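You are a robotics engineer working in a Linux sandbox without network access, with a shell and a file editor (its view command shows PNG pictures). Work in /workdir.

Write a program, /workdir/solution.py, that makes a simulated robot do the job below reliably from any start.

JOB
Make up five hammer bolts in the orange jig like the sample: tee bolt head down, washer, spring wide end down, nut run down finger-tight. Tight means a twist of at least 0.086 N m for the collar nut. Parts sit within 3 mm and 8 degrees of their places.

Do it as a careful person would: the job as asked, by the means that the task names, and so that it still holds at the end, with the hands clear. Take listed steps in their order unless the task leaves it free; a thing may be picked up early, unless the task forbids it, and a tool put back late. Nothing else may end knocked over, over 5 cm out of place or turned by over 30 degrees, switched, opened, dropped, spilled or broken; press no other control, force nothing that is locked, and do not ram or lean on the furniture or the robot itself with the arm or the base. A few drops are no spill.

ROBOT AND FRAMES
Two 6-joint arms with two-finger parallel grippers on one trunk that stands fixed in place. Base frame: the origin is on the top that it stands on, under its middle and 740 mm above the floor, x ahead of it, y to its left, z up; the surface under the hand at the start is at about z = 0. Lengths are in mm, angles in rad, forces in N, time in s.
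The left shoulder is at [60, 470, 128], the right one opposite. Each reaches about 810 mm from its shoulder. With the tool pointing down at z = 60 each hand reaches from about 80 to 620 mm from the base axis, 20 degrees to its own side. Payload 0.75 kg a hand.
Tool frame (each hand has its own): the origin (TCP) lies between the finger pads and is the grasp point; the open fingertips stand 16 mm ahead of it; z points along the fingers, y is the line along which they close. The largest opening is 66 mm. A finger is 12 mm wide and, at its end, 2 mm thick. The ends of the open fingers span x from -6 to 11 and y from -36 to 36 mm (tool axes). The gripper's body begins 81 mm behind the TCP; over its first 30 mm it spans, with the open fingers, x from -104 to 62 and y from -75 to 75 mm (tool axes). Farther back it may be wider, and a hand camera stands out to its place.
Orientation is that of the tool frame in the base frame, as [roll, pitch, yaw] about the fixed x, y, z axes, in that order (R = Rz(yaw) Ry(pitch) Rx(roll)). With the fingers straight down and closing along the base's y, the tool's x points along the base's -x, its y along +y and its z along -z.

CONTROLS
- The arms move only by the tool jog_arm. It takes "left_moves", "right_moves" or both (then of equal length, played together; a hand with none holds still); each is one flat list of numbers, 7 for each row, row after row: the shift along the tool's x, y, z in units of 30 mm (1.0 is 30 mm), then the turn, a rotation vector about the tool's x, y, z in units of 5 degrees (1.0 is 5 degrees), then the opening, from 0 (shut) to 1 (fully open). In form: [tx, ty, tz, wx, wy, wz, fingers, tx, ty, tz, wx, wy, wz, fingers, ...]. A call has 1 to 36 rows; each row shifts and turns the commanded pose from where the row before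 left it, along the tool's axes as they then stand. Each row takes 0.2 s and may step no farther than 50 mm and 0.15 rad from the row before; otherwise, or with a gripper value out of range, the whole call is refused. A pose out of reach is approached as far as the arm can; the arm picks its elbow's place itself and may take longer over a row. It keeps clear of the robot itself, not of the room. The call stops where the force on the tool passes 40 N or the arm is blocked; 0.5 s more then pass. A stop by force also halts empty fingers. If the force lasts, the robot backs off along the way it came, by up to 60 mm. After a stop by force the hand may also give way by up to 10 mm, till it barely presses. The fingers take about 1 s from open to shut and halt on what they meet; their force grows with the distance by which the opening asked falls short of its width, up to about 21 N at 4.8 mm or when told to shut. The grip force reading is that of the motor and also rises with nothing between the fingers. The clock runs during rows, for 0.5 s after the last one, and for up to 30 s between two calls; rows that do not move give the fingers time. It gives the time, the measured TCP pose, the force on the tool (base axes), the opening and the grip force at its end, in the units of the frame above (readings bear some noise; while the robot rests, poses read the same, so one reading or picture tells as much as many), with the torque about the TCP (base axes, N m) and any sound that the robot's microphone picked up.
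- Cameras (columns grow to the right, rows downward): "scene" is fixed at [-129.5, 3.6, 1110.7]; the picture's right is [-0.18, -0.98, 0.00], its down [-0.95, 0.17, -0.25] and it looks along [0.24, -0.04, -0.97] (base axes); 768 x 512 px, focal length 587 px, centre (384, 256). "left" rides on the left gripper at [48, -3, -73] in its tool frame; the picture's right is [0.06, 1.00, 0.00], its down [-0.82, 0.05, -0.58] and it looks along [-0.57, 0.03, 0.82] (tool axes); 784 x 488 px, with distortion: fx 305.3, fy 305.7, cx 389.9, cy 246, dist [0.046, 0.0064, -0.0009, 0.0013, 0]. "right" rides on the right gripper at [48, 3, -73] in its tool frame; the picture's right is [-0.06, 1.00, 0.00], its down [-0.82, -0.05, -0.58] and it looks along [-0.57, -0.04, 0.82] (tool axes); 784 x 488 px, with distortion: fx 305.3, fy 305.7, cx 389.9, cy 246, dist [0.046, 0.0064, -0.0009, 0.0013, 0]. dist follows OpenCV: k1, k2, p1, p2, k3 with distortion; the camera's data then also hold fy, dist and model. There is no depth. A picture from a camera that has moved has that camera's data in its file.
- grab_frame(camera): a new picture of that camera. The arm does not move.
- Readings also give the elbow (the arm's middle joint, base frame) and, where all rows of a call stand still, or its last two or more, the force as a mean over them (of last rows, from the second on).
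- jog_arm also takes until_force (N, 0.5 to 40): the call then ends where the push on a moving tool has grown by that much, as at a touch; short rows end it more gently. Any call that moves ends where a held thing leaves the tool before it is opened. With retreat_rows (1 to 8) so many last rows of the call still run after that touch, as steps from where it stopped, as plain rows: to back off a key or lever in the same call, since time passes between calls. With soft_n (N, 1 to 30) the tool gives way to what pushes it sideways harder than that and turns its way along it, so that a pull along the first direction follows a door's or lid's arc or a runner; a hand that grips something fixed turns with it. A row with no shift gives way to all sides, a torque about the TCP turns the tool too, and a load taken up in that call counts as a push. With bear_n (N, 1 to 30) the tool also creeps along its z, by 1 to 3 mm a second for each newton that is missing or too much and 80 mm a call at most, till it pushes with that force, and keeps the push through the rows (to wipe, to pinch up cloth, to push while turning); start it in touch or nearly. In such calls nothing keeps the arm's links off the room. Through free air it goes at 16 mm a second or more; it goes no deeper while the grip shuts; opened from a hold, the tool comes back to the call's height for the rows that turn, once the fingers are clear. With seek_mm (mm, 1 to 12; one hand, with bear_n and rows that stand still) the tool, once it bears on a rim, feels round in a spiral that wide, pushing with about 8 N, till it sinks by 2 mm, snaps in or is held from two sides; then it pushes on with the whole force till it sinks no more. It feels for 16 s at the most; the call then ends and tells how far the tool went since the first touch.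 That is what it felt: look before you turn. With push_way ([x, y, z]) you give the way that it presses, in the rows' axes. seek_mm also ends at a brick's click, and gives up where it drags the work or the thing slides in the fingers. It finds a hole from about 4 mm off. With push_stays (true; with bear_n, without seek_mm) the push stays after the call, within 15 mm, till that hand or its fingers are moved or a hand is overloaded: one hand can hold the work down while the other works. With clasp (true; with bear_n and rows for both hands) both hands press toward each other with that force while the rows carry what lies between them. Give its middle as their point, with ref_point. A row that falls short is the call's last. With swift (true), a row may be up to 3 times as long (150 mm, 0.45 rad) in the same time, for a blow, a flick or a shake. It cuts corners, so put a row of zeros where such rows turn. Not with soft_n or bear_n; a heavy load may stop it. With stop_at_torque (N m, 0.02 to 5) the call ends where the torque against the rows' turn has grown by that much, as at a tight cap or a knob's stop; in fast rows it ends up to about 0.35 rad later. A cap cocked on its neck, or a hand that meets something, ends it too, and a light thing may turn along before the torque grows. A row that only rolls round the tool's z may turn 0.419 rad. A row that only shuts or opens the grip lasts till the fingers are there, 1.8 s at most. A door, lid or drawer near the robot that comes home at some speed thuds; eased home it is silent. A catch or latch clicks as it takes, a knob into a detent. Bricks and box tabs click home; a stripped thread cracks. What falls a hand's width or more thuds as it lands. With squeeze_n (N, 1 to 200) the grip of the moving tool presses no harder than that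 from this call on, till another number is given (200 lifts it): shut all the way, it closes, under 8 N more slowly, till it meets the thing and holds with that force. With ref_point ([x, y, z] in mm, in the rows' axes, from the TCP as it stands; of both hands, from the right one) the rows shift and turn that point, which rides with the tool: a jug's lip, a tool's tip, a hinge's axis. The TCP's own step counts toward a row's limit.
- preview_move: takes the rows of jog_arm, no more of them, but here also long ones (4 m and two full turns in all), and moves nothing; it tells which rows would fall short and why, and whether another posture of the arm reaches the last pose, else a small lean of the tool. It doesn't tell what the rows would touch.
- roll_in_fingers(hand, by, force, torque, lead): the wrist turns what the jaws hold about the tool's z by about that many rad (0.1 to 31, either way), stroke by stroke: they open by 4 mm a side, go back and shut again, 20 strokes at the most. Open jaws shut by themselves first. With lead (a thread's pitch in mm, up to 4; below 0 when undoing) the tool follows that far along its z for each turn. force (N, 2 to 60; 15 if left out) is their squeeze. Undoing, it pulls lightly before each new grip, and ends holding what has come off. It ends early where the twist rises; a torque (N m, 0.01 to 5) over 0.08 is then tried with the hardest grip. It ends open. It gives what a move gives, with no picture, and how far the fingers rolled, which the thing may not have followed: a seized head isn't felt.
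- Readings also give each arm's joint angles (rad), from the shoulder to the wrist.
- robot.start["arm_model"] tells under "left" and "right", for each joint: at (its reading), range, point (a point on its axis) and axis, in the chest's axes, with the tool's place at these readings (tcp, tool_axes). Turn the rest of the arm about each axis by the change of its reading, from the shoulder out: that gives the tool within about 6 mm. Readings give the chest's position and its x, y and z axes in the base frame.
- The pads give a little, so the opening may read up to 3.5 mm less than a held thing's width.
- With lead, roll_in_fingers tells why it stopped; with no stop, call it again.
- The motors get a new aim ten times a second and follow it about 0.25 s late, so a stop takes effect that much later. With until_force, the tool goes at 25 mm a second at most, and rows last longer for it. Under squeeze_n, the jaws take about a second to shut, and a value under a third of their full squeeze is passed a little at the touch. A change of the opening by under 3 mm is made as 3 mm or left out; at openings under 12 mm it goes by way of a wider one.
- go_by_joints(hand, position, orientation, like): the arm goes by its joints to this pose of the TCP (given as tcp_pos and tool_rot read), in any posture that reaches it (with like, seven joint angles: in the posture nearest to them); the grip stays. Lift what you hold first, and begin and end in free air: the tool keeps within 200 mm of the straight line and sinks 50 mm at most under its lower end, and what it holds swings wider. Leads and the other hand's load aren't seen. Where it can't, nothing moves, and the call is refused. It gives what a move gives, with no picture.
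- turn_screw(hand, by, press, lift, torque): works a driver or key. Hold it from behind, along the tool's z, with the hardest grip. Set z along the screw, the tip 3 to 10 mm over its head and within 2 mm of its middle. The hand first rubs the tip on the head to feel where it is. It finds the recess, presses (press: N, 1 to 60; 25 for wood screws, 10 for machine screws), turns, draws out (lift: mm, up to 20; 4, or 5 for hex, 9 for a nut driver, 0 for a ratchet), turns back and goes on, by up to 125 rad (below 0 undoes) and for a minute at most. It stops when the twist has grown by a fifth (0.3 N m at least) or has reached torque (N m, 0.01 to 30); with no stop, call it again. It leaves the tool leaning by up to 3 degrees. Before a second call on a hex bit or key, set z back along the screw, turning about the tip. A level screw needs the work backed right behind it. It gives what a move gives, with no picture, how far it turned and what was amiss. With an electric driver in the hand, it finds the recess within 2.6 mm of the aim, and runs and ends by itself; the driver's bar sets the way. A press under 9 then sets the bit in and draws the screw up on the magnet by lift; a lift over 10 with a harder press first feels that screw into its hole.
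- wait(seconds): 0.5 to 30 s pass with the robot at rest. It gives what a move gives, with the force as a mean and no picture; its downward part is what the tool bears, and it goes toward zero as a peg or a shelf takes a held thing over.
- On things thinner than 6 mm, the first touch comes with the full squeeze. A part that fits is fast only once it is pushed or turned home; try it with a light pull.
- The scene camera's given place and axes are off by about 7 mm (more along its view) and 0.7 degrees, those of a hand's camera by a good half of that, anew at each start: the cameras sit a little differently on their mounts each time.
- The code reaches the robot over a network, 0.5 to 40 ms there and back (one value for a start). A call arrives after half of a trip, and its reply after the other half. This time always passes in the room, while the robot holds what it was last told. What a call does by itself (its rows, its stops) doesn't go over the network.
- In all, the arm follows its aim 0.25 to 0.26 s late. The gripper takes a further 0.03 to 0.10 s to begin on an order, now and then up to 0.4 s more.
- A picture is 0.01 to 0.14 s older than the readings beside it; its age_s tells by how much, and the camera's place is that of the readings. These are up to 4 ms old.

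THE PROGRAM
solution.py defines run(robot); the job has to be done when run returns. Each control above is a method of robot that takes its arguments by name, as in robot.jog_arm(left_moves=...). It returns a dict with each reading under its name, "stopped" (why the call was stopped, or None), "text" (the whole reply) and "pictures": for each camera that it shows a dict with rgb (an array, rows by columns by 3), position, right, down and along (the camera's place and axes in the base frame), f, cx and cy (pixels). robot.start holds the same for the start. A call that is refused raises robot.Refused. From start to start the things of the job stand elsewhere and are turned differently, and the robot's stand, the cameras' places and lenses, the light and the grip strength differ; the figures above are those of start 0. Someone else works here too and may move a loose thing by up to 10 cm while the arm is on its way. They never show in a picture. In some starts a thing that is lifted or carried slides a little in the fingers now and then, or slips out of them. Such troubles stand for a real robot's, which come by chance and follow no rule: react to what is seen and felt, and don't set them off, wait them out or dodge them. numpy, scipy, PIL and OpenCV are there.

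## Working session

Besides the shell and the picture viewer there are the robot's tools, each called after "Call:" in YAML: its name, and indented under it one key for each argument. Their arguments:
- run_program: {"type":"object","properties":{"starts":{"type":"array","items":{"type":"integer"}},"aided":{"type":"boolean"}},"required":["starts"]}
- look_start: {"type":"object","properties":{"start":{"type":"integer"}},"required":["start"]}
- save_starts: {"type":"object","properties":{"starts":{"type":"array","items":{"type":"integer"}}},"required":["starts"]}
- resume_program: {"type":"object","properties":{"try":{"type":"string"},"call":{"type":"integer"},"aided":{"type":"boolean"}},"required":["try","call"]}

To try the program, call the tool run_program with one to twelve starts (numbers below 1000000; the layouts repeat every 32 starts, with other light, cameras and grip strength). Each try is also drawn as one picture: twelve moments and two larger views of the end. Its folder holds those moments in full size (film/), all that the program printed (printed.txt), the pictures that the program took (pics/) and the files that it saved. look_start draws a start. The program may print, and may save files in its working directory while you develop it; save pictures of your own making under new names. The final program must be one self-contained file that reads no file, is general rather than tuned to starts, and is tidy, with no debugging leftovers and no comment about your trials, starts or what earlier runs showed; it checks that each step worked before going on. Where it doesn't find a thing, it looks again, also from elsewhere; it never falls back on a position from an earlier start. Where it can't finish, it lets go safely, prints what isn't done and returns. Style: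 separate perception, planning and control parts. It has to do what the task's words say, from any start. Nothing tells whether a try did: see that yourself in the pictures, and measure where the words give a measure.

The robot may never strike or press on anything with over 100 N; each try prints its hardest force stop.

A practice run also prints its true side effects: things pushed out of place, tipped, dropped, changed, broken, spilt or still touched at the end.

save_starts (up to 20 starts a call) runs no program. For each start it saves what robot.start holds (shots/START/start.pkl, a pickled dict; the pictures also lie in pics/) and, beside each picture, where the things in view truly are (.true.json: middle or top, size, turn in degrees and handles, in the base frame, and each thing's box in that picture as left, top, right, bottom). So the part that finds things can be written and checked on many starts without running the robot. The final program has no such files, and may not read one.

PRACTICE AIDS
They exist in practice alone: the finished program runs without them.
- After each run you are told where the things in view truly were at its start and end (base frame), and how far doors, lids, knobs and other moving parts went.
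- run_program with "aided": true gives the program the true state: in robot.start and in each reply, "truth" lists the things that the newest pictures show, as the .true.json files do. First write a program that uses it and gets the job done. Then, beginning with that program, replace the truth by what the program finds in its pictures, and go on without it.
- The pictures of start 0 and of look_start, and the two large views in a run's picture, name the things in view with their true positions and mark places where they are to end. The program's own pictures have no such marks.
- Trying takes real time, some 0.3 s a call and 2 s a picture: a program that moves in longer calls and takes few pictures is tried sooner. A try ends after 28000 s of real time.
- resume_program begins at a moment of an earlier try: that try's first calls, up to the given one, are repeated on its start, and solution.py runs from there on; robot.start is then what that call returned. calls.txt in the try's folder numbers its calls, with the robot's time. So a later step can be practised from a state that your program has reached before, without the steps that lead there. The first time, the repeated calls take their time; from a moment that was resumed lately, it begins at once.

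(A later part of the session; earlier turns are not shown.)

```bash
cd /workdir && cat src/e_planning.py src/e_zmoves.py
```

```text
# =============================================================================
# Planning: reach, clearance and paths
# =============================================================================

FULL_OPENING = 66.0
FINGERTIP = 16.0
WRIST_BEHIND = 200.0
WRIST_REACH = 598.0
EASY_REACH = 586.0
ELBOW_OUTWARD = 36.0
HAND_OUTWARD = 105.0
FAR = 60.0
TRAVEL_HEIGHTS = (0, 95, 120, 150, 185, 230, 280)


def upright(heading):
    """The tool's rotation with the fingers down and the camera looking toward the heading."""
    return turn(heading * Z) @ POINTING_DOWN


def elbow_room(chain, joints):
    """How much farther the elbow may swing out; a wall stands beside the robot's left foot."""
    return abs(chain.shoulder[1]) + ELBOW_OUTWARD - chain.elbow(joints)[1]


def joints_at(model, pose, reach=EASY_REACH):
    """The joint angles for a world pose in the elbow-up posture, or None."""
    chain = model.chain
    wrist = carry(inverse(model.base) @ pose, -WRIST_BEHIND * Z) - chain.shoulder
    if not 130 < length(wrist) < reach:
        return None
    waist, fold = bearing(wrist), 2 * np.arccos(length(wrist) / (WRIST_REACH + 10))
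    shoulder, elbow = np.arctan2(length(wrist[:2]), wrist[2]) - fold / 2 - 0.2, fold + 0.2
    roll = wrapped(bearing(-pose[:3, 0] @ model.base[:3, :3]) - waist)
    sense = np.sign(chain.axes[0, 2])
    seed = np.array([sense * waist, shoulder, elbow, 0, np.pi - shoulder - elbow, -sense * roll])
    joints = model.joints_for(pose, seed)
    if joints is None:
        return None
    joints[5] = wrapped(joints[5])
    easy = reach == EASY_REACH
    inside = (abs(joints - chain.limits.mean(1)) < np.ptp(chain.limits, axis=1) / 2 - (0.1 if easy else 0)).all()
    tucked = elbow_room(chain, joints) > (0 if easy else -12)
    return joints if inside and tucked and abs(joints[3]) < 1.3 and joints[4] > 0.25 else None


def joint_path(model, start, pose, pace):
    """Joint angles, row by row, that swing the tool round the shoulder to the pose, or None."""
    goal = joints_at(model, pose, WRIST_REACH)
    if goal is None:
        return None
    ends = np.array([model.tool(start)[:3, 3], pose[:3, 3]]) - model.shoulder
    radii, angles = length(ends[:, :2]), np.unwrap(np.arctan2(ends[:, 1], ends[:, 0]))
    way = length([np.diff(radii)[0], radii.max() * np.diff(angles)[0], np.diff(ends[:, 2])[0]])
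    twist = abs(goal - start)[[0, 3, 5]].sum() + abs((goal - start)[[1, 2, 4]].sum())
    count = int(np.ceil(1.3 * max(way / pace, twist / 0.11, 0.1)))
    path = []
    for share in np.arange(1, count + 1) / count:
        share -= 0.3 * np.sin(2 * np.pi * share) / (2 * np.pi)
        mix = np.array([1 - share, share])
        seed = mix @ [start, goal]
        position = model.shoulder + mix @ radii * toward(mix @ angles) + mix @ ends[:, 2] * Z
        joints = model.joints_for(frame(position, model.tool(seed)[:3, :3]), seed)
        path.append(seed if joints is None else joints)
    return path


def finger_balls(opening):
    rows = []
    for up, thick in ((0, 3), (8, 6), (18, 10), (30, 15), (42, 20), (55, 28), (70, 42)):
        across = np.linspace(-6 - 0.15 * up, 9 + 0.22 * up, 3)
        rows += [[x, side * (opening / 2 + y), FINGERTIP - up, up / 14]
                 for x in across for y in (0, thick) for side in (-1, 1)]
    return np.array(rows)


def body_balls():
    rail = itertools.product((-27, 0, 27), np.linspace(-69, 69, 7), (-87, -102), [9])
    bracket = itertools.product((-96, -74, -52), (-20, 0, 20), (-96, -135), [12])
    camera = itertools.product((38, 56), (-7, 7), [-70], [11])
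    wrist = itertools.product([0], [0], (-135, -170, -205), [42])
    return np.array([*rail, *bracket, *camera, *wrist])


def hand_balls(opening, held=None):
    """Balls (x, y, z, radius) in the tool frame that outline the hand and what it holds."""
    balls = [finger_balls(opening), body_balls()]
    if held is not None:
        corners = carry(held.pose, held.kind.shape.corners[::2])
        balls.append(np.c_[corners, np.zeros(len(corners))])
    return np.vstack(balls)


def robot_blocks(models):
    """The camera mast and the arms' feet."""
    mast = np.mean([model.base[:3, 3] for model in models], axis=0)
    blocks = [post(mast, 55, 80), post(mast - 10 * X, 36, 1000)]
    for model in models:
        blocks += [post(model.shoulder, 108, 20), post(model.shoulder, 68, 85), post(model.shoulder, 48, 200),
                   post(model.shoulder - 130 * X, 70, 75)]
    return blocks


class Space:
    """The free space among a set of obstacles, for one arm."""

    def __init__(self, model, blocks):
        self.model, self.blocks = model, np.array(blocks)

    def clearance(self, pose, balls):
        """How far the balls stay from the obstacles and from the side of the bench."""
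        points = carry(pose, balls[:, :3])
        extents = points @ FACES.T
        near = self.blocks[(extents.min(0) - self.blocks).max(1) < FAR]
        apart = (extents[:, None] - near).max(2).min(1, initial=FAR)
        sideways = abs(carry(inverse(self.model.base), points)[:, 1]) - abs(self.model.chain.shoulder[1])
        return (np.minimum(apart, HAND_OUTWARD - sideways) - balls[:, 3]).min()

    def admits(self, pose, balls, margin):
        above_table = (carry(pose, balls[:, :3])[:, 2] - balls[:, 3]).min()
        return min(above_table, self.clearance(pose, balls)) >= margin and joints_at(self.model, pose) is not None

    def raised(self, pose, height):
        """The pose at that height, moved toward or from the shoulder until the arm can take it."""
        outward = unit((pose[:3, 3] - self.model.shoulder) * [1, 1, 0])
        for shift in sorted(range(-120, 161, 20), key=abs):
            moved = shifted(pose, shift * outward + max(0.0, height - pose[2, 3]) * Z)
            if joints_at(self.model, moved) is not None:
                return moved
        return None

    def route(self, start, goal, balls, pace, heights):
        """The joint path to the goal at the first of the heights that is clear, or None."""
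        begin = self.model.tool(start)
        margin = min(12.0, self.clearance(begin, balls) - 1.5, self.clearance(goal, balls) - 1.5)
        midway = bearing(begin[:3, 3] + goal[:3, 3] - 2 * self.model.shoulder)
        ahead = midway + np.clip(bearing(self.model.base[:3, 0]) - midway, -0.7, 0.7)
        detours = [[]] + [[frame(self.model.shoulder * [1, 1, 0] + 330 * toward(way), upright(way))]
                          for way in (midway, ahead)]
        for detour, height in itertools.product(detours, heights):
            stops = [begin, *detour, goal]
            stops = [self.raised(stop, height) for stop in stops if stop[2, 3] < height - 5] + [goal]
            path = self.through(start, stops, pace)
            if path and all(self.passes(joints, balls, margin) for joints in path):
                return path
        return None

    def through(self, start, stops, pace):
        path = [start]
        for stop in stops:
            leg = None if stop is None else joint_path(self.model, path[-1], stop, pace)
            if leg is None:
                return None
            path += leg + leg[-1:]
        return path[1:-1]

    def passes(self, joints, balls, margin):
        tucked = elbow_room(self.model.chain, joints) > -15
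        return tucked and self.clearance(self.model.tool(joints), balls) >= margin

    def viewpoint(self, target, distance, rotation, slant):
        """A tool pose, leaning if it must, that sees the target so far off the tool's axis, or None."""
        across = np.cross(unit((target - self.model.shoulder) * [1, 1, 0]), Z)
        aim = self.model.seat[:3, 3] + distance * turn(-slant * Y) @ Z
        for lean in (0, 0.12, -0.12, 0.25, -0.25, 0.38, -0.38, 0.5, -0.5, 0.62, 0.75):
            leaned = turn(lean * across) @ rotation
            pose = frame(target - leaned @ aim, leaned)
            if self.admits(pose, hand_balls(FULL_OPENING), 12):
                return pose
        return None


# =============================================================================
# Planning: how to take a part and how to set it down
# =============================================================================

PAD_MIDDLE = 2.0
BOLT_TIP = BOLT.seat + BOLT.height
CRUISE = BOLT_TIP + 12
FINGERTIPS = finger_balls(0)[:12]
ALL_ROUND = np.arange(12) * np.pi / 6
LEANS = np.array([0, 8, -8, 16, -16, 25, -25, 35, -35, 45, -45, 55, -55]) * DEGREE


@dataclass
class Move:
    """A part, and the tool's poses when it takes it and when it lets it go."""

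    part: Part
    grasp: np.ndarray
    release: np.ndarray

    @property
    def held(self):
        """The part in the tool frame."""
        return self.part.at(inverse(self.grasp) @ self.part.pose)

    def adapted(self, part):
        """The same move for the part as it has been seen since, or None if that differs too much."""
        old, shift = self.part, part.middle - self.part.middle
        axis, period = (2, 2 * np.pi) if old.lying else (0, old.kind.period if old.kind in (BOLT, NUT) else 1e-9)
        swing = wrapped(bearing(part.pose[:3, axis]) - bearing(old.pose[:3, axis]), period)
        if part.kind is not old.kind or abs(part.tilt - old.tilt) > 0.3 or length(shift) > 7 or abs(swing) > 0.55:
            return None
        return Move(part, frame(part.middle, turn(swing * Z)) @ shifted(self.grasp, -old.middle), self.release)


def lean_of(pose):
    return np.arccos(np.clip(-pose[2, 2], -1, 1))


def lowest(pose, balls):
    return (carry(pose, balls[:, :3])[:, 2] - balls[:, 3]).min()


def above(pose, held=None):
    """The pose over this one from which the hand can move off; a hand that leans much also draws back."""
    back = 0.6 * pose[:3, 2] * [-1, -1, 0] * (lean_of(pose) > 0.5)
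    return shifted(pose, max(20.0, CRUISE - lowest(pose, hand_balls(0, held))) * (Z + back))


def leaning(heading, lean):
    return turn(heading * Z) @ turn(lean * Y) @ POINTING_DOWN


def heading_of(pose):
    return bearing(np.cross(pose[:3, 1], Z))


def ground_under(part):
    return max([0.0] + [top for top in (RACK_PLATE, JIG_TOP) if part.floor > top - 3])


def grasps(part):
    """The tool's poses with the pads well on the part and the fingertips clear of the ground; with costs."""
    kind, ground = part.kind, ground_under(part)
    if part.lying:
        headings = [(0, bearing(part.pose[:3, 2]) + spin) for spin in (0, np.pi)]
    else:
        usual = ALL_ROUND[::2] if kind is NUT else ALL_ROUND
        spins = [(0, spin) for spin in usual] + [(8, spin) for spin in ALL_ROUND + np.pi / 12]
        headings = [(cost, bearing(part.pose[:3, 0]) + spin) for cost, spin in spins]
    for (cost, heading), lean, grip in itertools.product(headings, LEANS, part.grips):
        rotation = leaning(heading, lean)
        pad = [0.0 if kind is NUT else PAD_MIDDLE, 0, FINGERTIP - kind.bite]
        pose = frame(carry(part.pose, grip * Z) - rotation @ pad, rotation)
        yield cost + part.grips[0] - grip, shifted(pose, max(0.0, ground + 0.4 - lowest(pose, FINGERTIPS)) * Z)


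def standing_lean(held):
    """The tool's lean at which the held part stands upright."""
    return np.arctan2(held.pose[0, 2], -held.pose[2, 2])


def seated(held, rotation, pocket):
    """The tool's pose at which the held part sits over the pocket, with about that rotation."""
    if held.kind is not NUT:
        axis = rotation @ held.pose[:3, 2]
        rotation = turn(np.cross(axis, Z)) @ rotation
    if held.kind is BOLT:
        rotation = turn(wrapped(np.pi / 2 - bearing(rotation @ held.pose[:3, 0]), np.pi) * Z) @ rotation
    return frame(pocket + held.kind.seat * Z - rotation @ held.pose[:3, 3], rotation)


def onto_pocket(held, pocket):
    """The tool's poses that seat an upright part over the pocket."""
    lean = standing_lean(held)
    if abs(lean) < (0.03 if held.kind is NUT else 0.3):
        for heading in (0, np.pi) if held.kind is BOLT else ALL_ROUND:
            yield 0.0, seated(held, leaning(heading, lean), pocket)


def lowered(held, rotation, spot):
    """The tool's pose that has the held part over the spot and as low as the hand allows."""
    pose = frame(spot - rotation @ held.middle, rotation)
    balls = hand_balls(0)
    low = min(carry(pose @ held.pose, held.kind.shape.corners)[:, 2].min(),
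              lowest(pose, FINGERTIPS), lowest(pose, balls[len(FINGERTIPS):]) - 4)
    return shifted(pose, (0.5 - low) * Z)


def onto_table(held, spot):
    """The tool's poses that stand the part on the spot, bring it nearer to standing, or lay it there; with costs."""
    standing = standing_lean(held)
    leans = [(standing, 0)]
    if abs(standing) > 0.9:
        leans += [(standing - np.sign(standing) * held.kind.rights_from, 6), (0, 70)]
    if abs(standing) > 2:
        leans += [(standing - np.sign(standing) * 95 * DEGREE, 30)]
    for lean, cost in leans:
        if abs(lean) < LEANS.max() + 0.02:
            pose = lowered(held, leaning(0, lean), 0 * Z)
            fall = Part(held.kind, pose @ held.pose).floor
            for heading in ALL_ROUND:
                yield cost + fall / 2, frame(spot, turn(heading * Z)) @ pose


def strain(model, pose):
    """How awkward a pose is for the arm: leaning, and looking back at the shoulder."""
    twist = wrapped(heading_of(pose) - bearing(pose[:3, 3] - model.shoulder))
    return (lean_of(pose) / (12 * DEGREE)) ** 2 + (twist / (100 * DEGREE)) ** 2


def approachable(space, pose, opening, margin, held):
    """Whether the hand can come down to the pose and go up from it."""
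    balls, top = hand_balls(opening), above(pose, held)
    return (lowest(pose, balls[len(FINGERTIPS):]) > 2
            and all(space.clearance(shifted(pose, share * (top - pose)[:3, 3]), balls) >= margin
                    for share in np.linspace(0, 1, 4))
            and joints_at(space.model, top) is not None and joints_at(space.model, pose) is not None)


def plan_move(space, part, releases, allowed):
    """The easiest move that takes the part and lets it go at one of releases(held), or None.

    The arm has the last word on each pose by allowed(pose)."""
    options = []
    for effort, grasp in grasps(part):
        if joints_at(space.model, grasp) is not None:
            effort += strain(space.model, grasp)
            options += [(effort + cost + strain(space.model, release), Move(part, grasp, release))
                        for cost, release in releases(Move(part, grasp, grasp).held)]
    options.sort(key=lambda option: option[0])
    known = {}

    def works(pose, margin, held):
        key = (margin, np.round(pose * [50, 50, 50, 0.5]).astype(int).tobytes())
        if key not in known:
            known[key] = approachable(space, pose, part.width + part.slack, margin, held) and allowed(pose)
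        return known[key]

    for margin, (_, move) in itertools.product((7.0, 2.0), options):
        if works(move.grasp, margin, move.held) and works(move.release, margin, move.held):
            return move
    return None


def free_spots(models, obstacles, near):
    """Free places on the table, first those that lie nearest to both arms and to a place."""
    grid = np.stack(np.meshgrid(np.arange(-240, 150, 20.0), np.arange(-400, 400, 25.0), [0]), -1).reshape(-1, 3)
    room = np.min([outside(obstacle, grid) for obstacle in obstacles], axis=0)
    reach = np.max([length((grid - model.shoulder)[:, :2]) for model in models], axis=0)
    cost = reach + 0.05 * length(grid - near) - np.minimum(room, 75)
    chosen = []
    for spot in grid[np.argsort(cost)][room[np.argsort(cost)] > 45]:
        if all(length(spot - other) > 45 for other in chosen):
            chosen.append(spot)
    return chosen[:10]
```

```bash
cd /workdir && cat src/f_control.py src/g_bench.py
```

```text
# =============================================================================
# Control: one arm
# =============================================================================

OUT_OF_REACH = "out of reach"


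class Setback(Exception):
    """A step did not work out."""


class Lost(Setback):
    """A part is not where it was thought to be; it may be near the place."""

    def __init__(self, message, place=None):
        super().__init__(message)
        self.place = place


class Arm:
    """Moves one arm to poses in the world frame and looks through its camera."""

    ROWS_PER_CALL = 36
    MOST_TRIM = np.array([5, 16, 16, 5, 6, 6]) * 1e-3

    def __init__(self, robot, side):
        self.robot, self.side, self.reading = robot, side, robot.start
        self.outward = 1 if side == "left" else -1
        self.chain = Chain(robot.start["arm_model"][side], robot.start["chest position"])
        self.model = Calibration(self.chain, inverse(self.read_pose) @ View(robot.start["pictures"][side]).given)
        self.command = self.read_pose
        self.opening = self.fingers = self.grip_gap = FULL_OPENING
        self.held = None
        self.gains = None
        self.trim = np.zeros(6)
        self.failed_at = []

    def read(self, name):
        return self.reading[f"{self.side}_{name}"]

    @property
    def read_pose(self):
        return frame(self.read("tcp_pos"), Rotation.from_euler("xyz", self.read("tool_rot")).as_matrix())

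    @property
    def joints(self):
        return self.chain.sharpen(np.array(self.read("joint angles"))[Chain.MOVING], self.read_pose)

    @property
    def pose(self):
        return self.model.tool(self.joints)

    @property
    def wrist(self):
        """The last joint's angle, counted clockwise as seen from the arm."""
        return self.joints[5] * np.sign(self.chain.axes[5] @ self.chain.tool[:3, 2])

    @property
    def gap(self):
        return self.read("gripper_width")

    @property
    def twist(self):
        """The torque against a clockwise roll of the hand, with the wrist's friction."""
        return -np.dot(self.read("torque"), self.read_pose[:3, 2])

    def friction(self, joints):
        """How far the joints sag from their aim at rest, and how far either side of that they stick."""
        reach = length((self.chain.pose(joints)[:3, 3] - self.chain.shoulder)[:2])
        sag = np.array([0.3, 0.046 * reach, 7.0, -0.6, -0.3, 0.0]) * 1e-3
        return sag + self.trim, np.array([2.6, 5 + 0.031 * reach, 7.0, 1.2, 3.1, 3.6]) * 1e-3

    def aim_for(self, joints):
        """The commanded pose that holds the arm at these joint angles."""
        return self.chain.pose(joints - self.friction(joints)[0])

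    def distance(self, pose):
        return length(pose[:3, 3] - self.pose[:3, 3])

    def check_grip(self):
        if self.held and (self.gap < 0.6 * self.grip_gap or "left the tool" in (self.reading["stopped"] or "")):
            name, self.held = self.held.kind.name, None
            raise Lost(f"a {name} slipped out of the fingers", carry(self.pose, FINGERTIP * Z))

    def look(self, tag=None):
        """A picture, placed in the world, with the joints and the tool's pose at that moment."""
        view = View(self.robot.grab_frame(camera=self.side)["pictures"][self.side])
        view.joints = self.joints
        view.free = past_fingers(view, self.model.seat, self.gap)
        if self.gains is None:
            self.gains = np.float32(white_balance(view))
        view.gains = self.gains
        return self.place(view)

    def place(self, view):
        view.tool = self.model.tool(view.joints)
        view.pose = view.tool @ self.model.seat
        return view

    def rows(self, commands):
        """The rows for these commanded poses, none too long; the fingers move first."""
        rows = [np.zeros(6)] if self.opening != self.fingers else []
        for command in commands:
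            step = difference(inverse(self.command) @ command, np.eye(4))
            most = 0.41 if length(step[:5]) < 1e-7 else 0.145
            count = int(max(length(step[:3]) / 48, length(step[3:]) / most)) + 1
            origin = self.command
            for share in np.arange(1, count + 1) / count:
                pose = origin @ nudged(np.eye(4), share * step)
                rows.append(difference(inverse(self.command) @ pose, np.eye(4)))
                self.command = pose
        self.fingers = self.opening
        return rows

    def moves(self, rows):
        """The argument that gives the robot these rows."""
        rows = [[*row[:3] / 30, *row[3:] / (5 * DEGREE), self.opening / FULL_OPENING] for row in rows]
        return {f"{self.side}_moves": np.round(rows, 6).ravel().tolist()}

    def jog(self, commands, **options):
        """Plays commanded poses, one a row. Returns why the arm stopped short, or None."""
        rows = self.rows(commands)
        for first in range(0, len(rows), self.ROWS_PER_CALL):
            try:
                self.reading = self.robot.jog_arm(**self.moves(rows[first:first + self.ROWS_PER_CALL]), **options)
            except self.robot.Refused as refusal:
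                self.lose_command()
                raise Setback(f"a move was refused ({refusal})") from refusal
            if self.reading["stopped"] or OUT_OF_REACH in self.reading["text"]:
                self.lose_command()
                return self.reading["stopped"] or OUT_OF_REACH
        return None

    def lose_command(self):
        """After a stop, the robot's commanded pose is only known roughly."""
        self.command = self.aim_for(self.joints)

    def allows(self, pose):
        """Whether the robot would bring the hand down to the pose, and has not failed there before."""
        if any(length(difference(pose, other) / [8, 8, 8, 0.2, 0.2, 0.2]) < 1 for other in self.failed_at):
            return False
        if length((pose[:3, 3] - self.model.shoulder)[:2]) > 260:
            return True
        start, goal = self.joints, joints_at(self.model, pose)
        poses = [shifted(self.chain.pose(start + share * (goal - start)), (60 + 90 * np.sin(np.pi * share)) * Z)
                 for share in np.arange(1, 7) / 6]
        inward = unit((self.chain.shoulder - poses[-1][:3, 3]) * [1, 1, 0])
        poses += [shifted(self.chain.pose(goal), 4 * inward + height * Z) for height in (25, -3)]
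        rows = [difference(inverse(a) @ b, np.eye(4)) for a, b in zip([self.command] + poses, poses)]
        try:
            short = re.search(r"fall short: row ([\d, ]+)", self.robot.preview_move(**self.moves(rows))["text"])
        except self.robot.Refused:
            return True
        return not short or str(len(rows)) not in re.findall(r"\d+", short[1])

    def restart(self):
        """Tells the robot its commanded pose afresh, in free air; rows alone let it drift."""
        command = self.aim_for(self.joints)
        with contextlib.suppress(self.robot.Refused):
            self.reading = self.robot.go_by_joints(
                hand=self.side, position=command[:3, 3].tolist(), like=np.insert(self.joints, 2, 0).tolist(),
                orientation=Rotation.from_matrix(command[:3, :3]).as_euler("xyz").tolist())
            self.command = command

    def follow(self, path, free=True, **options):
        """Leads the joints along a path, commanding ahead of it by their friction and sag."""
        path = np.array(path)
        ways = np.clip(np.diff(path, axis=0, prepend=[self.joints]) / 7e-4, -1, 1)
        if len(path) > 2:
            ways[-1] = np.clip((path[-1] - path[-3]) / 7e-4, -1, 1)
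        sags, bands = np.swapaxes([self.friction(joints) for joints in path], 0, 1)
        commands = [self.chain.pose(aim) for aim in path - sags + ways * bands]
        commands += [commands[-1], self.aim_for(path[-1])] if free else []
        stop = self.jog(commands, **options)
        self.check_grip()
        if free and not stop:
            learnt = self.trim + 0.3 * np.clip(self.joints - path[-1], -0.01, 0.01)
            self.trim = np.clip(learnt, -self.MOST_TRIM, self.MOST_TRIM)
        return stop

    def go(self, pose, pace=12, **options):
        """Moves the short way to a pose nearby."""
        path = joint_path(self.model, self.joints, pose, pace)
        if path is None:
            raise Setback(f"a pose is beyond the {self.side} arm's reach")
        return self.follow(path, **options)

    def travel(self, pose, blocks):
        """Moves to a pose through free air, past the obstacles; takes a higher way if it is stopped."""
        space, balls = Space(self.model, blocks), hand_balls(max(self.gap, self.opening), self.held)
        for heights in (TRAVEL_HEIGHTS, TRAVEL_HEIGHTS[4:]):
            self.restart()
            path = space.route(self.joints, pose, balls, 20 if self.held else 28, heights)
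            if path is None:
                raise Setback(f"the {self.side} arm finds no clear way")
            stop = self.follow(path)
            if self.distance(pose) < 12:
                return self.restart() if stop else None
        raise Setback(f"the {self.side} arm was stopped on its way")

    def settle(self, pose, across=0.6, upright=1.0, tries=6):
        """Corrects the pose until the tool stands within so many millimetres of it."""
        for _ in range(tries):
            miss = difference(pose, self.pose)
            if length(miss[:2]) < across and abs(miss[2]) < upright and length(miss[3:]) < 0.8 * DEGREE:
                return True
            joints = self.model.joints_for(pose, self.joints)
            if joints is None or self.follow([joints]):
                break
        return False

    def press(self, pose, depth):
        """Lowers the tool from just over the pose until it bears lightly on what is there."""
        joints = self.model.joints_for(shifted(pose, -depth * Z), self.joints)
        return OUT_OF_REACH if joints is None else self.follow([(joints + self.joints) / 2, joints], free=False)

    def roll(self, angle, pace=0.4, **options):
        """Turns the hand about its own axis."""
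        count = int(np.ceil(abs(angle) / pace))
        shares = np.arange(1, count + 1) / count
        origin, begin = self.command, self.wrist
        stop = self.jog([origin @ frame(rotation=turn(share * angle * Z)) for share in shares], **options)
        if stop:
            self.command = origin @ frame(rotation=turn((self.wrist - begin) * Z))
        return stop

    def rest(self):
        self.reading = self.robot.wait(seconds=0.5)
        return self

    def set_opening(self, opening):
        self.opening = opening
        self.jog([self.command])
        return self.gap


# =============================================================================
# Control: getting to know the bench
# =============================================================================

# Views of the jig: distance along it, range, heading and, to calibrate, the leans along and across it.
CALIBRATION_VIEWS = ((90, 260, -0.35, 0, 0), (110, 210, 0.35, 0, 0), (90, 240, 0, -0.45, 0),
                     (110, 210, -0.3, 0, -0.3), (100, 220, 0, 0, 0.35), (120, 200, -1.1, 0, 0),
                     (120, 220, -2.0, -0.2, 0), (100, 210, -2.9, 0, 0), (150, 300, -1.2, -0.6, 0),
                     (40, 190, 0, 0, 0))
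SEARCH_VIEWS = ((70, 340, 0), (30, 360, 0), (0, 380, -0.3), (90, 380, 0.3), (40, 340, -0.6))
SURVEY_HEADINGS = (0.0, -0.35, 0.35, 0.0, -0.9)


class Bench:
    """Both arms and what is known of the things round them."""

    def __init__(self, robot):
        self.robot = robot
        self.arms = [Arm(robot, "left"), Arm(robot, "right")]
        self.fixtures = None
        self.loose = []
        self.stacks = [[] for _ in POCKETS]
        self.tight = set()
        self.unsure = set()
        self.stale = True
        self.missed, self.lost_at = False, None
        self.leads, self.dead_ends = [], []
        self.surveys = 0
        self.active = None

    @property
    def stacked(self):
        return sum(self.stacks, [])

    def obstacles(self, without=None):
        """All that stands on the bench, but for one part and the pegs or rails round it."""
        parts = [part for part in self.loose + self.stacked if part is not without]
        racks = [np.r_[rack[:-1], RACK_PLATE] if without and outside(rack, without.middle) < 0 else rack
                 for rack in self.fixtures.racks]
        return (robot_blocks([arm.model for arm in self.arms]) + racks + self.fixtures.stands
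                + [obstacle for part in parts for obstacle in blocks_of(part)])

    def blocks(self, arm):
        """The obstacles for travel; a bolt may have been stood anywhere."""
        anywhere = post(arm.model.shoulder, 900, BOLT.height)
        return [anywhere] + (self.obstacles() if self.fixtures else robot_blocks([arm.model]))

    def space(self, arm):
        return Space(arm.model, self.blocks(arm))

    def nearest_arms(self, place):
        return sorted(self.arms, key=lambda arm: length(arm.model.shoulder - place))

    def park(self, arm):
        arm.travel(arm.model.base @ frame([290, arm.outward * 440, 210], upright(0)), self.blocks(arm))

    def use(self, arm):
        """Gives the bench to this arm."""
        if self.active not in (None, arm):
            self.park(self.active)
        self.active = arm

    def view_of(self, arm, target, distance, rotation, slant=9 * DEGREE, tag=None):
        """A picture of the target, or None if the camera can't be taken there."""
        pose = self.space(arm).viewpoint(target, distance, rotation, slant)
        if pose is None:
            return None
        self.use(arm)
        arm.opening = FULL_OPENING
        try:
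            arm.travel(pose, self.blocks(arm))
        except Setback:
            return None
        return arm.look(tag)

    def sight_jig(self, arm, view):
        """Improves the arm's calibration by the jig in this picture."""
        doubt = arm.model.doubt(view.joints, np.clip(view.eye, -JIG_HALF[1], JIG_HALF[1]) * Y)
        empty = [pocket for pocket, stack in zip(POCKETS, self.stacks) if not stack]
        found = fit_jig(view, empty, 2.5 * doubt * view.focal[0] / view.eye[2] + 6)
        if found:
            arm.model.add(view.joints, *found)
            arm.place(view)
        return bool(found)

    def sight_fingers(self, arm, view):
        """Improves the camera's seat on the hand by the fingers in this picture."""
        found = fit_fingers(view, arm.model.given_seat, arm.gap)
        if found:
            arm.model.add(None, *found)
            view.free = past_fingers(view, arm.model.seat, arm.gap)
            arm.place(view)
        return bool(found)

    def find_jig(self, arm, guesses):
        """Looks at the guesses (poses in the base frame), from several sides, until it has the whole jig in sight."""
        for guess in guesses:
            for along, distance, heading in SEARCH_VIEWS:
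                arm.model.anchor(guess)
                view = self.view_of(arm, arm.outward * along * Y, distance, upright(arm.outward * heading))
                if view is None or not self.sight_fingers(arm, view):
                    continue
                patch = orange_patch(view.seen_from(inverse(arm.model.base) @ view.pose))
                if patch is None:
                    break
                guess, seen_length = patch
                arm.model.anchor(guess)
                if seen_length > 1.7 * JIG_HALF[1] and self.sight_fingers(arm, view) and self.sight_jig(arm, view):
                    return
        raise Setback("the jig was not found")

    def calibrate(self):
        for arm in self.arms:
            self.park(arm)
        patch = orange_patch(View(self.robot.grab_frame(camera="scene")["pictures"]["scene"]))
        guesses = ([patch[0]] if patch else []) + [frame([x, 0, 0]) for x in (300, 200, 400, 250, 350)]
        for arm in self.arms:
            self.use(arm)
            self.find_jig(arm, guesses)
            guesses.insert(0, inverse(arm.model.base))
            sightings, fits = 0, []
            for along, distance, heading, lean_along, lean_across in CALIBRATION_VIEWS:
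                rotation = turn([arm.outward * lean_along, lean_across, 0]) @ upright(arm.outward * heading)
                if view := self.view_of(arm, arm.outward * along * Y, distance, rotation):
                    sightings += self.sight_jig(arm, view)
                    fits += filter(None, [fit_fingers(view, arm.model.given_seat, arm.gap)])
            if sightings < 5 or not fits:
                raise Setback(f"the {arm.side} camera sees too little of the jig and the fingers")
            arm.model.reseat(fits)

    def sweep(self, arm, heading):
        """Pictures that cover the arm's half of the bench."""
        base = arm.model.base
        for x, lean in ((-20, 0.3), (90, 0.15), (200, 0), (310, 0), (420, 0), (530, -0.15)):
            rotation = base[:3, :3] @ turn(lean * Y) @ upright(heading)
            view = self.view_of(arm, carry(base, [x, arm.outward * 240, 0]), 330, rotation)
            if view is not None:
                yield view

    def may_hold_parts(self, place):
        """Whether a loose part can lie at this place of the bench."""
        x, y, _ = carry(inverse(self.arms[0].model.base), place)
        robot = robot_blocks([arm.model for arm in self.arms])
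        return (-70 < x < 660 and abs(y) < 520 and not self.fixtures.holds_sample(place)
                and all(outside(obstacle, place) > 0 for obstacle in robot)
                and all(length((place - pocket)[:2]) > 20 for pocket, stack in zip(POCKETS, self.stacks) if stack))

    def survey(self):
        """Looks over the whole bench for the loose parts, each time from other sides.

        Metal that no part explains is kept as a lead."""
        heading = SURVEY_HEADINGS[self.surveys % len(SURVEY_HEADINGS)]
        arms = sorted(self.arms, key=lambda arm: arm is not self.active)
        views = [view for arm in arms for view in self.sweep(arm, arm.outward * heading)]
        if not (self.fixtures and self.fixtures.stands):
            self.fixtures = find_fixtures(views)
        views = [blanked(view, self.stacked) for view in views]
        self.loose = find_parts(views, self.fixtures, self.may_hold_parts)
        views = [blanked(view, [part for part in self.loose if part.score > CLEAR]) for view in views]
        found = heaps(views, carry(self.active.model.base, 295 * X), (365, 520), 4)
        self.leads = [(place, density) for place, density in found if self.may_hold_parts(place)]
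        note("SURVEY", *[f"{p.kind.name[0]}{p.score:.2f}" + ("" if p.upright else f"/{p.tilt / DEGREE:.0f}") for p in self.loose])
        note("LEADS", *[f"{p[0]:.0f},{p[1]:.0f}:{d:.2f}" for p, d in self.leads])
        self.surveys += 1
        self.stale = False

    def views_round(self, place):
        """Close pictures of a place from up to four sides."""
        views = []
        for arm in self.nearest_arms(place):
            for heading in bearing(place - arm.model.shoulder) + np.array([1.5, 0, -1.5, -2.7, 2.7, -0.8, 0.8]):
                if len(views) < 4 and (view := self.view_of(arm, place, 195, upright(heading), 24 * DEGREE, tag="study")):
                    views.append(view)
            if len(views) >= 3:
                break
        return views

    def study(self, place):
        """Looks closely at what lies near a place, in whatever way. Returns the part, if it is one."""
        place = place * [1, 1, 0] + 12 * Z
        self.loose = [part for part in self.loose if length((part.middle - place)[:2]) > 24]
        others = self.stacked + [part for part in self.loose if part.score > CLEAR]
        views = [blanked(view, others) for view in self.views_round(place)]
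        found = [(density - length(spot - place) / 200, tuple(spot)) for spot, density in heaps(views, place, (70, 70), 2)
                 if self.may_hold_parts(spot)] if len(views) > 1 else []
        parts = [find_tumbled(views, kind, np.array(max(found)[1])) for kind in KINDS if found]
        note("STUDY", place, len(views), found and max(found)[0], *[f"{p.kind.name[0]}{p.score:.2f}/{p.tilt / DEGREE:.0f}" for p in parts])
        part = max(parts, key=lambda part: part.score, default=None)
        if part is None or part.score < CLEAR:
            self.dead_ends.append(place)
            return None
        note("studied", part.kind.name, part.middle, part.floor)
        self.loose = [other for other in self.loose if length(other.middle - part.middle) > 22] + [part]
        return part

    def search(self, kind):
        """Looks closely at the parts of this kind that can't be taken, and at the best leads, for one that can."""
        def promise(lead):
            near = 0 if self.lost_at is None else min(0.25, length(lead[0] - self.lost_at) / 800)
            return lead[1] - near - 0.3 * sum(length((lead[0] - end)[:2]) < 25 for end in self.dead_ends)

        places = [part.middle for part in self.loose if part.kind is kind and part.score > CLEAR and not part.tumbled]
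        places += [place for place, _ in sorted(self.leads, key=promise, reverse=True)[:3]]
        self.leads = []
        if not any(part and part.kind is kind for part in map(self.study, places)):
            raise Lost(f"no {kind.name} is in sight and in reach")

    def inspect(self, index):
        """Looks at what a pocket holds."""
        pocket = POCKETS[index]
        arm = self.nearest_arms(pocket)[0]
        view = self.view_of(arm, pocket + 45 * Z, 180, upright(-0.2 * arm.outward), 47 * DEGREE, tag="stack")
        if view is None:
            raise Setback("a pocket can't be looked at")
        self.sight_jig(arm, view)
        stack = read_stack(view, pocket)
        note("STACK", index, len(self.stacks[index]), len(stack))
        self.stale |= len(stack) < len(self.stacks[index])
        if len(stack) < len(KINDS) or stack[-1].pose[2, 3] > NUT.seat + 2:
            self.tight.discard(index)
        self.stacks[index] = stack
        self.unsure.discard(index)
```

```bash
cd /workdir && cat src/h_handling.py src/i_job.py
```

```text
# =============================================================================
# Control: handling the parts
# =============================================================================

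GENTLY = {"until_force": 25}
OFF_CENTRE = 1.1
# To centre a part in the stack: the height of the fingertips, and the opening that just fits it there.
GAUGES = {WASHER: (WASHER.seat + 1.8, 35.7), SPRING: (SPRING.seat + 4, 29.4)}
LEAD = 1.75
STROKE = 5 * np.pi / 3
WRIST_RANGE = 2.9
NUT_PERCH = BOLT_TIP - 3.8
NUT_GRIP = FINGERTIP + 4.8
NUT_OPENING = 31.0
FINGER_TIGHT = 0.2


class Hands(Bench):
    """Takes parts up, sets them down and runs nuts down, and checks each of these steps."""

    def sight_loose(self, view, part):
        """Brings a loose part up to date by a close picture, or strikes it off."""
        self.loose.remove(part)
        found = refined(view, part) if part.tumbled else identify(view, view.project(part.middle), self.fixtures)[0]
        note("loose", found.kind.name, found.score, found.middle - part.middle, found.floor, found.tilt / DEGREE)
        if found.score < (DISCERNIBLE if part.tumbled else CLEAR):
            raise Lost(f"a {part.kind.name} is not where it was seen", part.middle)
        found.score = max(found.score, part.score * part.tumbled)
        self.loose = [other for other in self.loose if length(other.middle - found.middle) > 15] + [found]
        return found

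    def sight_neighbours(self, view, part):
        """Adds the parts that have newly turned up beside this one. Returns whether there are any."""
        found = find_parts([view], self.fixtures, known=self.loose,
                           allowed=lambda place: length(place - part.middle) < 85 and self.may_hold_parts(place))
        found = [other for other in found if other.score > CLEAR]
        note("neighbours", *[(p.kind.name, p.middle.round(), round(p.score, 2)) for p in found]) if found else None
        self.loose += found
        return bool(found)

    def sight_held(self, arm, view):
        found = find_held(view, arm.held)
        note("held", found.score, difference(found.pose, arm.held.pose) * [1, 1, 1, 57, 57, 57])
        if found.score < 0.3:
            raise Setback(f"the {found.kind.name} is not seen as it was gripped")
        arm.held = found

    def close_on(self, arm, part):
        """Shuts the fingers on a part that lies between them."""
        if not -4.5 < arm.set_opening(0) - part.width < 2.5:
            raise Lost(f"the fingers did not close on the {part.kind.name}", part.middle)
        held = part.at(inverse(arm.pose) @ part.pose)
        arm.held, arm.grip_gap = held.at(shifted(held.pose, -held.middle[1] * Y)), arm.gap

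    def let_go(self, arm):
        """Opens the fingers. Returns the part where it was let go."""
        part, arm.held = replace(arm.held, pose=arm.pose @ arm.held.pose, tumbled=False), None
        arm.set_opening(min(FULL_OPENING, arm.gap + part.slack))
        return part

    def rise(self, arm):
        """Lifts the hand to where it can move off; straight up as far as the arm reaches."""
        top = above(arm.pose, arm.held)
        lift = top[2, 3] - arm.pose[2, 3]
        if joints_at(arm.model, top, WRIST_REACH) is None:
            top = self.space(arm).raised(arm.pose, top[2, 3])
        stop = arm.jog([shifted(arm.command, (lift + 10) * Z)]) if top is None else arm.go(top)
        if stop and stop != OUT_OF_REACH:
            raise Setback(f"the {arm.side} hand does not come up")

    def take(self, arm, move):
        """Picks the part up. Returns False if things lie otherwise than planned."""
        self.use(arm)
        arm.opening = FULL_OPENING
        arm.failed_at.append(move.grasp)
        arm.travel(above(move.grasp), self.blocks(arm))
        arm.failed_at.pop()
        view = blanked(arm.look("hover"), self.stacked)
        known = self.sight_loose(view, move.part)
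        move = move.adapted(known)
        if self.sight_neighbours(view, known) or move is None:
            return False
        arm.failed_at.append(move.grasp)
        arm.opening = known.width + known.slack
        stop = arm.go(shifted(move.grasp, 4 * Z), **GENTLY)
        if stop or not arm.settle(move.grasp, upright=0.8) and arm.distance(move.grasp) > 3.5:
            raise Lost(f"the hand does not get down to a {known.kind.name}", known.middle)
        view = arm.look("low")
        part = refined(view, known)
        note("low", part.score, part.middle - known.middle, difference(move.grasp, arm.pose)[:3])
        move = move.adapted(part)
        if part.score < DISCERNIBLE or move is None:
            raise Lost(f"the {part.kind.name} has gone from between the fingers", known.middle)
        part.imprint = Imprint(view, part)
        arm.settle(move.grasp, across=1.5, upright=1.5)
        if lowest(move.grasp, FINGERTIPS) < ground_under(part) + 2:
            arm.press(move.grasp, 2.5)
        self.close_on(arm, part)
        self.loose.remove(known)
        arm.failed_at.pop()
        self.rise(arm)
        return True

    def stand_aside(self, arm, release):
        """Sets the held part down on the table, and looks how it has come to rest."""
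        spot = carry(release, arm.held.middle) * [1, 1, 0]
        arm.travel(above(release, arm.held), self.blocks(arm))
        arm.go(shifted(release, 16 * Z))
        found = find_held(arm.look("aside"), arm.held)
        note("held", found.score, difference(found.pose, arm.held.pose) * [1, 1, 1, 57, 57, 57])
        arm.held = found if found.score > FAINT else arm.held
        release = lowered(arm.held, release[:3, :3], spot)
        if not arm.go(shifted(release, 3 * Z), pace=6, **GENTLY):
            arm.press(release, 2)
        part = self.let_go(arm)
        self.loose.append(part)
        self.rise(arm)
        self.sight_loose(blanked(arm.look("stood"), self.stacked), part)

    def line_up(self, arm, release, index):
        """Brings the held part just over the mouth of a pocket, or the tip of the bolt in it.

        Returns the tool's pose that seats it."""
        self.unsure.add(index)
        kind = arm.held.kind
        height = (JIG_TOP if kind is BOLT else BOLT_TIP) + 3.5 - kind.seat
        if kind is BOLT:
            arm.go(shifted(release, (height + 10) * Z))
        self.sight_jig(arm, view := arm.look("over"))
        self.sight_held(arm, view)
        release = seated(arm.held, release[:3, :3], POCKETS[index])
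        if arm.held.at(release @ arm.held.pose).tilt > 7 * DEGREE or lean_of(release) > 0.45:
            raise Setback(f"the {kind.name} has slid in the fingers")
        entry = shifted(release, height * Z)
        arm.go(entry)
        if not (arm.settle(entry, upright=1.8) or arm.settle(entry, across=1.2, upright=2.8)):
            raise Setback(f"the {kind.name} does not come over its place")
        note("entry", difference(arm.pose, entry)[:3])
        return release

    def lower_into_seat(self, arm, release):
        """Lowers the held part to its seat, or the fingertips to just over the jig. Returns whether it got there."""
        drop = JIG_TOP + 1.5 - lowest(release, FINGERTIPS)
        release = shifted(release, max(0.0, drop) * Z)
        stop = arm.go(shifted(release, 2.5 * Z), pace=6, **GENTLY)
        if not stop and arm.pose[2, 3] - release[2, 3] < 7:
            arm.settle(shifted(release, 2 * Z), across=0.8, upright=2.0, tries=3)
            stop = arm.press(release, 2.5 if drop < -2.5 else 0.0)
        note("down", difference(arm.pose, release)[:3], stop)
        return not stop and arm.pose[2, 3] - release[2, 3] < 4.5

    def put_on(self, arm, release, index):
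        """Puts the held bolt into a pocket, or the held washer or spring over the bolt there."""
        kind, pocket = arm.held.kind, POCKETS[index]
        arm.travel(above(release, arm.held), self.blocks(arm))
        for _ in range(3):
            release = self.line_up(arm, release, index)
            if self.lower_into_seat(arm, release):
                break
            self.rise(arm)
        else:
            raise Setback(f"the {kind.name} does not go down")
        part = self.let_go(arm)
        part = find_seated(arm.look("seated"), part, pocket)
        note("seated", part.score, part.pose[:3, 3] - pocket)
        if part.score < 0.3 or length((part.pose[:3, 3] - pocket)[:2]) > (3 if kind is BOLT else 5.5):
            raise Lost(f"the {kind.name} is not seen in its seat", pocket)
        self.rise(arm)
        self.stacks[index].append(part)
        self.unsure.discard(index)

    def start_nut(self, arm, release, index):
        """Sets the held nut on the bolt's tip."""
        arm.travel(above(release, arm.held), self.blocks(arm))
        for _ in range(4):
            release = self.line_up(arm, frame(rotation=upright(heading_of(arm.pose))), index)
            arm.go(shifted(release, (NUT_PERCH - 1.5 - NUT.seat) * Z), pace=3)
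            self.sight_held(arm, arm.look("pressed"))
            nut = arm.held.at(arm.pose @ arm.held.pose)
            note("pressed", nut.pose[:3, 3] - POCKETS[index], nut.tilt / DEGREE)
            if nut.pose[2, 3] < BOLT_TIP - 1.5 and length((nut.pose[:3, 3] - POCKETS[index])[:2]) < 3:
                arm.held = None
                self.stacks[index].append(nut)
                return
            arm.go(shifted(release, (BOLT_TIP + 6 - NUT.seat) * Z))
        raise Setback("the nut does not sink on to the bolt's tip")

    def return_to_nut(self, arm, index):
        """Brings the open hand round a nut that has been left loose on its bolt."""
        pocket, nut = POCKETS[index], self.stacks[index][-1]
        grasp = frame(pocket + (nut.pose[2, 3] + NUT_GRIP) * Z, upright(bearing(pocket - arm.model.shoulder)))
        self.use(arm)
        self.unsure.add(index)
        arm.opening = NUT_OPENING + 6
        arm.travel(above(grasp), self.blocks(arm))
        if arm.go(grasp, **GENTLY):
            raise Setback("the hand does not get down to a nut on its bolt")

    def sight_nut(self, arm, index, height):
        """Opens the fingers and finds the nut between them, which should be at about that height."""
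        pocket = POCKETS[index]
        arm.set_opening(NUT_OPENING)
        nut = find_nut(arm.look("turned"), pocket, height)
        off = nut.pose[:3, 3] - pocket
        note("nut", nut.score, off - NUT.seat * Z, height - NUT.seat, nut.tilt / DEGREE, wrapped(bearing(nut.pose[:3, 0]) - heading_of(arm.pose), NUT.period) / DEGREE)
        if nut.score < 0.3 or length(off[:2]) > 3:
            raise Lost("the nut is not seen on its bolt", pocket)
        self.stacks[index][-1] = nut
        return nut

    def gauge(self, arm, kind, pocket):
        """Closes the fingers round a washer or spring in the stack just so far that it slides to the middle."""
        height, width = GAUGES[kind]
        top = arm.pose
        low = frame(pocket + (height + FINGERTIP) * Z, upright(heading_of(top)))
        arm.opening = width + 12
        if not arm.go(shifted(low, 3 * Z), pace=6, **GENTLY) and arm.settle(low, tries=8):
            arm.set_opening(width)
        note("gauge", kind.name, difference(arm.pose, low)[:3], arm.gap)
        arm.opening = width + 12
        arm.go(top, pace=8)

    def centre_stack(self, arm, nut, index):
        """Looks from two sides at the washer and the spring under a loose nut, and centres them."""
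        pocket = POCKETS[index]
        for _ in range(2):
            arm.roll(-np.sign(arm.wrist) * np.pi / 2)
            view = arm.look("centre")
            for kind, allowed in itertools.product(GAUGES, (OFF_CENTRE, 2 * OFF_CENTRE)):
                note("side", kind.name, sideways(view, kind, pocket, nut)) if allowed == OFF_CENTRE else None
                if abs(sideways(view, kind, pocket, nut)) > allowed:
                    self.gauge(arm, kind, pocket)
                    view = arm.look("centre")

    def grip_nut(self, arm, nut, index):
        """Winds the open hand back, shuts it on two flats of a nut and bears on it, to follow it down."""
        back = NUT.period / 2 - WRIST_RANGE - arm.wrist
        arm.roll(back + wrapped(heading_of(arm.pose) - back - bearing(nut.pose[:3, 0]), NUT.period))
        grasp = frame(POCKETS[index] + (nut.pose[2, 3] + NUT_GRIP) * Z, upright(heading_of(arm.pose)))
        if not (arm.settle(grasp, upright=0.9) or arm.settle(grasp, across=1.2, upright=1.6)):
            raise Setback("the hand does not come round the nut")
        if not -3 < arm.set_opening(0) - nut.width < 3:
            raise Setback("the fingers did not close on the nut's flats")
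        arm.press(arm.pose, 2.0)

    def turn_nut(self, arm, pace):
        """One stroke. Returns how far the hand turned, and whether the nut is tight."""
        begin, gap = arm.wrist, arm.gap
        stop = arm.roll(min(STROKE, WRIST_RANGE - 0.2 - begin), pace, stop_at_torque=0.08)
        note("stroke", arm.wrist - begin, arm.twist, arm.gap - gap, arm.pose[2, 3], stop and "stop")
        for _ in range(10 if stop or arm.twist > 0.12 else 0):
            if arm.twist > FINGER_TIGHT and arm.rest().twist > FINGER_TIGHT or arm.gap > gap + 0.7:
                return arm.wrist - begin, True
            if arm.wrist < WRIST_RANGE:
                arm.roll(0.03 if arm.twist > 0.1 else 0.05)
            note("step", arm.wrist - begin, arm.twist, arm.gap - gap)
        return arm.wrist - begin, False

    def run_down(self, arm, index):
        """Turns the nut that is between the fingers down, stroke by stroke, until it is finger-tight."""
        nut = self.sight_nut(arm, index, min(self.stacks[index][-1].pose[2, 3], NUT_PERCH))
        height, tight = nut.pose[2, 3], False
        for _ in range(14):
            if height < NUT.seat + 1.5:
                self.centre_stack(arm, nut, index)
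            self.grip_nut(arm, nut.at(shifted(nut.pose, (height - nut.pose[2, 3]) * Z)), index)
            turned, tight = self.turn_nut(arm, 0.4 if height > NUT.seat + 3.5 else 0.18)
            height = max(NUT.seat, height - turned / (2 * np.pi) * LEAD)
            nut = self.sight_nut(arm, index, height)
            height = (height + nut.pose[2, 3]) / 2
            if tight:
                break
        if not tight or abs(nut.pose[2, 3] - NUT.seat) > 2:
            raise Setback("the nut does not run down to the spring")
        self.rise(arm)
        self.tight.add(index)
        self.unsure.discard(index)


# =============================================================================
# The job
# =============================================================================

PATIENCE = 12
MOST_STEPS = 120


class Job(Hands):
    """Decides which part goes where next, and gets over setbacks."""

    def wanting(self, kind):
        """The pockets in which a part of this kind comes next."""
        return [index for index, stack in enumerate(self.stacks) if len(stack) == KINDS.index(kind)]

    def untightened(self):
        return [index for index, stack in enumerate(self.stacks) if len(stack) == len(KINDS) and index not in self.tight]

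    def progress(self):
        return sum(len(stack) for stack in self.stacks) + len(self.tight)

    def candidates(self, kind):
        return sorted((part for part in self.loose if part.kind is kind and part.score > CLEAR), key=merit, reverse=True)

    def plan(self, arm, part, releases):
        return plan_move(Space(arm.model, self.obstacles(part)), part, releases, arm.allows)

    def direct(self, parts):
        """An arm, a move and a pocket that bring one of the parts straight to its seat, or None."""
        for part in parts:
            for arm in self.nearest_arms(part.middle) if part.upright else []:
                for index in sorted(self.wanting(part.kind), key=lambda i: length(POCKETS[i] - arm.model.shoulder)):
                    move = self.plan(arm, part, lambda held: onto_pocket(held, POCKETS[index]))
                    if move:
                        return arm, move, index
        return None

    def spots(self, part):
        obstacles = self.obstacles(part) + [self.fixtures.jig]
        return free_spots([arm.model for arm in self.arms], obstacles, part.middle)

    def relay(self, parts):
        """An arm and a move that stand one of the parts where it can be taken better, or None."""
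        for part in parts:
            for spot in self.spots(part):
                if part.upright and length((spot - part.middle)[:2]) < 30:
                    continue
                for arm in self.nearest_arms(part.middle):
                    move = self.plan(arm, part, lambda held: onto_table(held, spot))
                    if move:
                        return arm, move
        return None

    def advance(self, kind):
        """Brings one part of this kind to its seat, or nearer to it."""
        parts = self.candidates(kind)[:len(self.wanting(kind))]
        if kind is NUT and self.untightened():
            index = self.untightened()[0]
            arm = self.nearest_arms(POCKETS[index])[0]
            self.return_to_nut(arm, index)
            self.run_down(arm, index)
        elif plan := self.direct(parts):
            arm, move, index = plan
            note("DIRECT", kind.name, arm.side, move.part.middle, index, lean_of(move.grasp) / DEGREE)
            if self.take(arm, move):
                if kind is NUT:
                    self.start_nut(arm, move.release, index)
                    self.run_down(arm, index)
                else:
                    self.put_on(arm, move.release, index)
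        elif plan := self.relay(parts):
            arm, move = plan
            note("RELAY", kind.name, arm.side, move.part.middle, move.release[:3, 3], lean_of(move.grasp) / DEGREE)
            if self.take(arm, move):
                self.stand_aside(arm, move.release)
        else:
            for arm in self.arms:
                arm.failed_at.clear()
            self.search(kind)

    def free_hand(self):
        """Lifts the hand out, and stands on the table what it still holds."""
        arm = self.active
        if not arm.held and arm.opening == 0:
            arm.set_opening(min(FULL_OPENING, arm.gap + 16))
        self.rise(arm)
        if arm.held:
            space = Space(arm.model, self.obstacles())
            options = [(cost + strain(arm.model, release), release)
                       for spot in self.spots(arm.held.at(arm.pose @ arm.held.pose))
                       for cost, release in onto_table(arm.held, spot)]
            options.sort(key=lambda option: option[0])
            release = next((pose for _, pose in options if approachable(space, pose, arm.gap + 16, 5, arm.held)), None)
            if release is None:
                raise Setback(f"there is no room to set the {arm.held.kind.name} down")
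            self.stand_aside(arm, release)

    def take_stock(self):
        """Looks again at whatever a setback has put in doubt."""
        for index in sorted(self.unsure):
            self.inspect(index)
        if self.missed:
            self.missed = False
            self.stale |= self.study(self.lost_at) is None
        if self.stale:
            self.survey()

    def recover(self, setback):
        """Tells of a setback, and frees the hand; gives up if that keeps failing."""
        for _ in range(4):
            print(f"Setback: {setback}.")
            if isinstance(setback, Lost) and setback.place is None:
                self.stale = True
            elif isinstance(setback, Lost):
                self.missed, self.lost_at = True, setback.place
            try:
                return self.free_hand()
            except Setback as another:
                setback = another
        raise setback

    def work(self):
        """Goes on while anything is left that can be done; looks all the pockets over before it ends."""
        self.calibrate()
        fruitless, best, looked_over = dict.fromkeys(KINDS, 0), 0, False
        for _ in range(MOST_STEPS):
            try:
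                self.take_stock()
                kinds = [kind for kind in KINDS if fruitless[kind] < PATIENCE
                         and (self.wanting(kind) or kind is NUT and self.untightened())]
                if kinds:
                    fruitless[kinds[0]] += 1
                    looked_over = False
                    self.advance(kinds[0])
                    if self.progress() > best:
                        best, fruitless[kinds[0]] = self.progress(), 0
                elif looked_over:
                    return
                else:
                    self.unsure, looked_over = set(range(len(POCKETS))), True
            except Setback as setback:
                self.recover(setback)

    def report(self):
        for index, stack in enumerate(self.stacks):
            if len(stack) < len(KINDS):
                print(f"Not done: pocket {index + 1} lacks its {', '.join(kind.name for kind in KINDS[len(stack):])}.")
            elif index not in self.tight:
                print(f"Not done: the nut in pocket {index + 1} is not tight.")
        if len(self.tight) == len(POCKETS):
            print("All five hammer bolts are made up.")


def run(robot):
    job = Job(robot)
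    try:
        job.work()
        job.park(job.active)
    except Setback as setback:
        print(f"Giving up: {setback}.")
    job.report()
```

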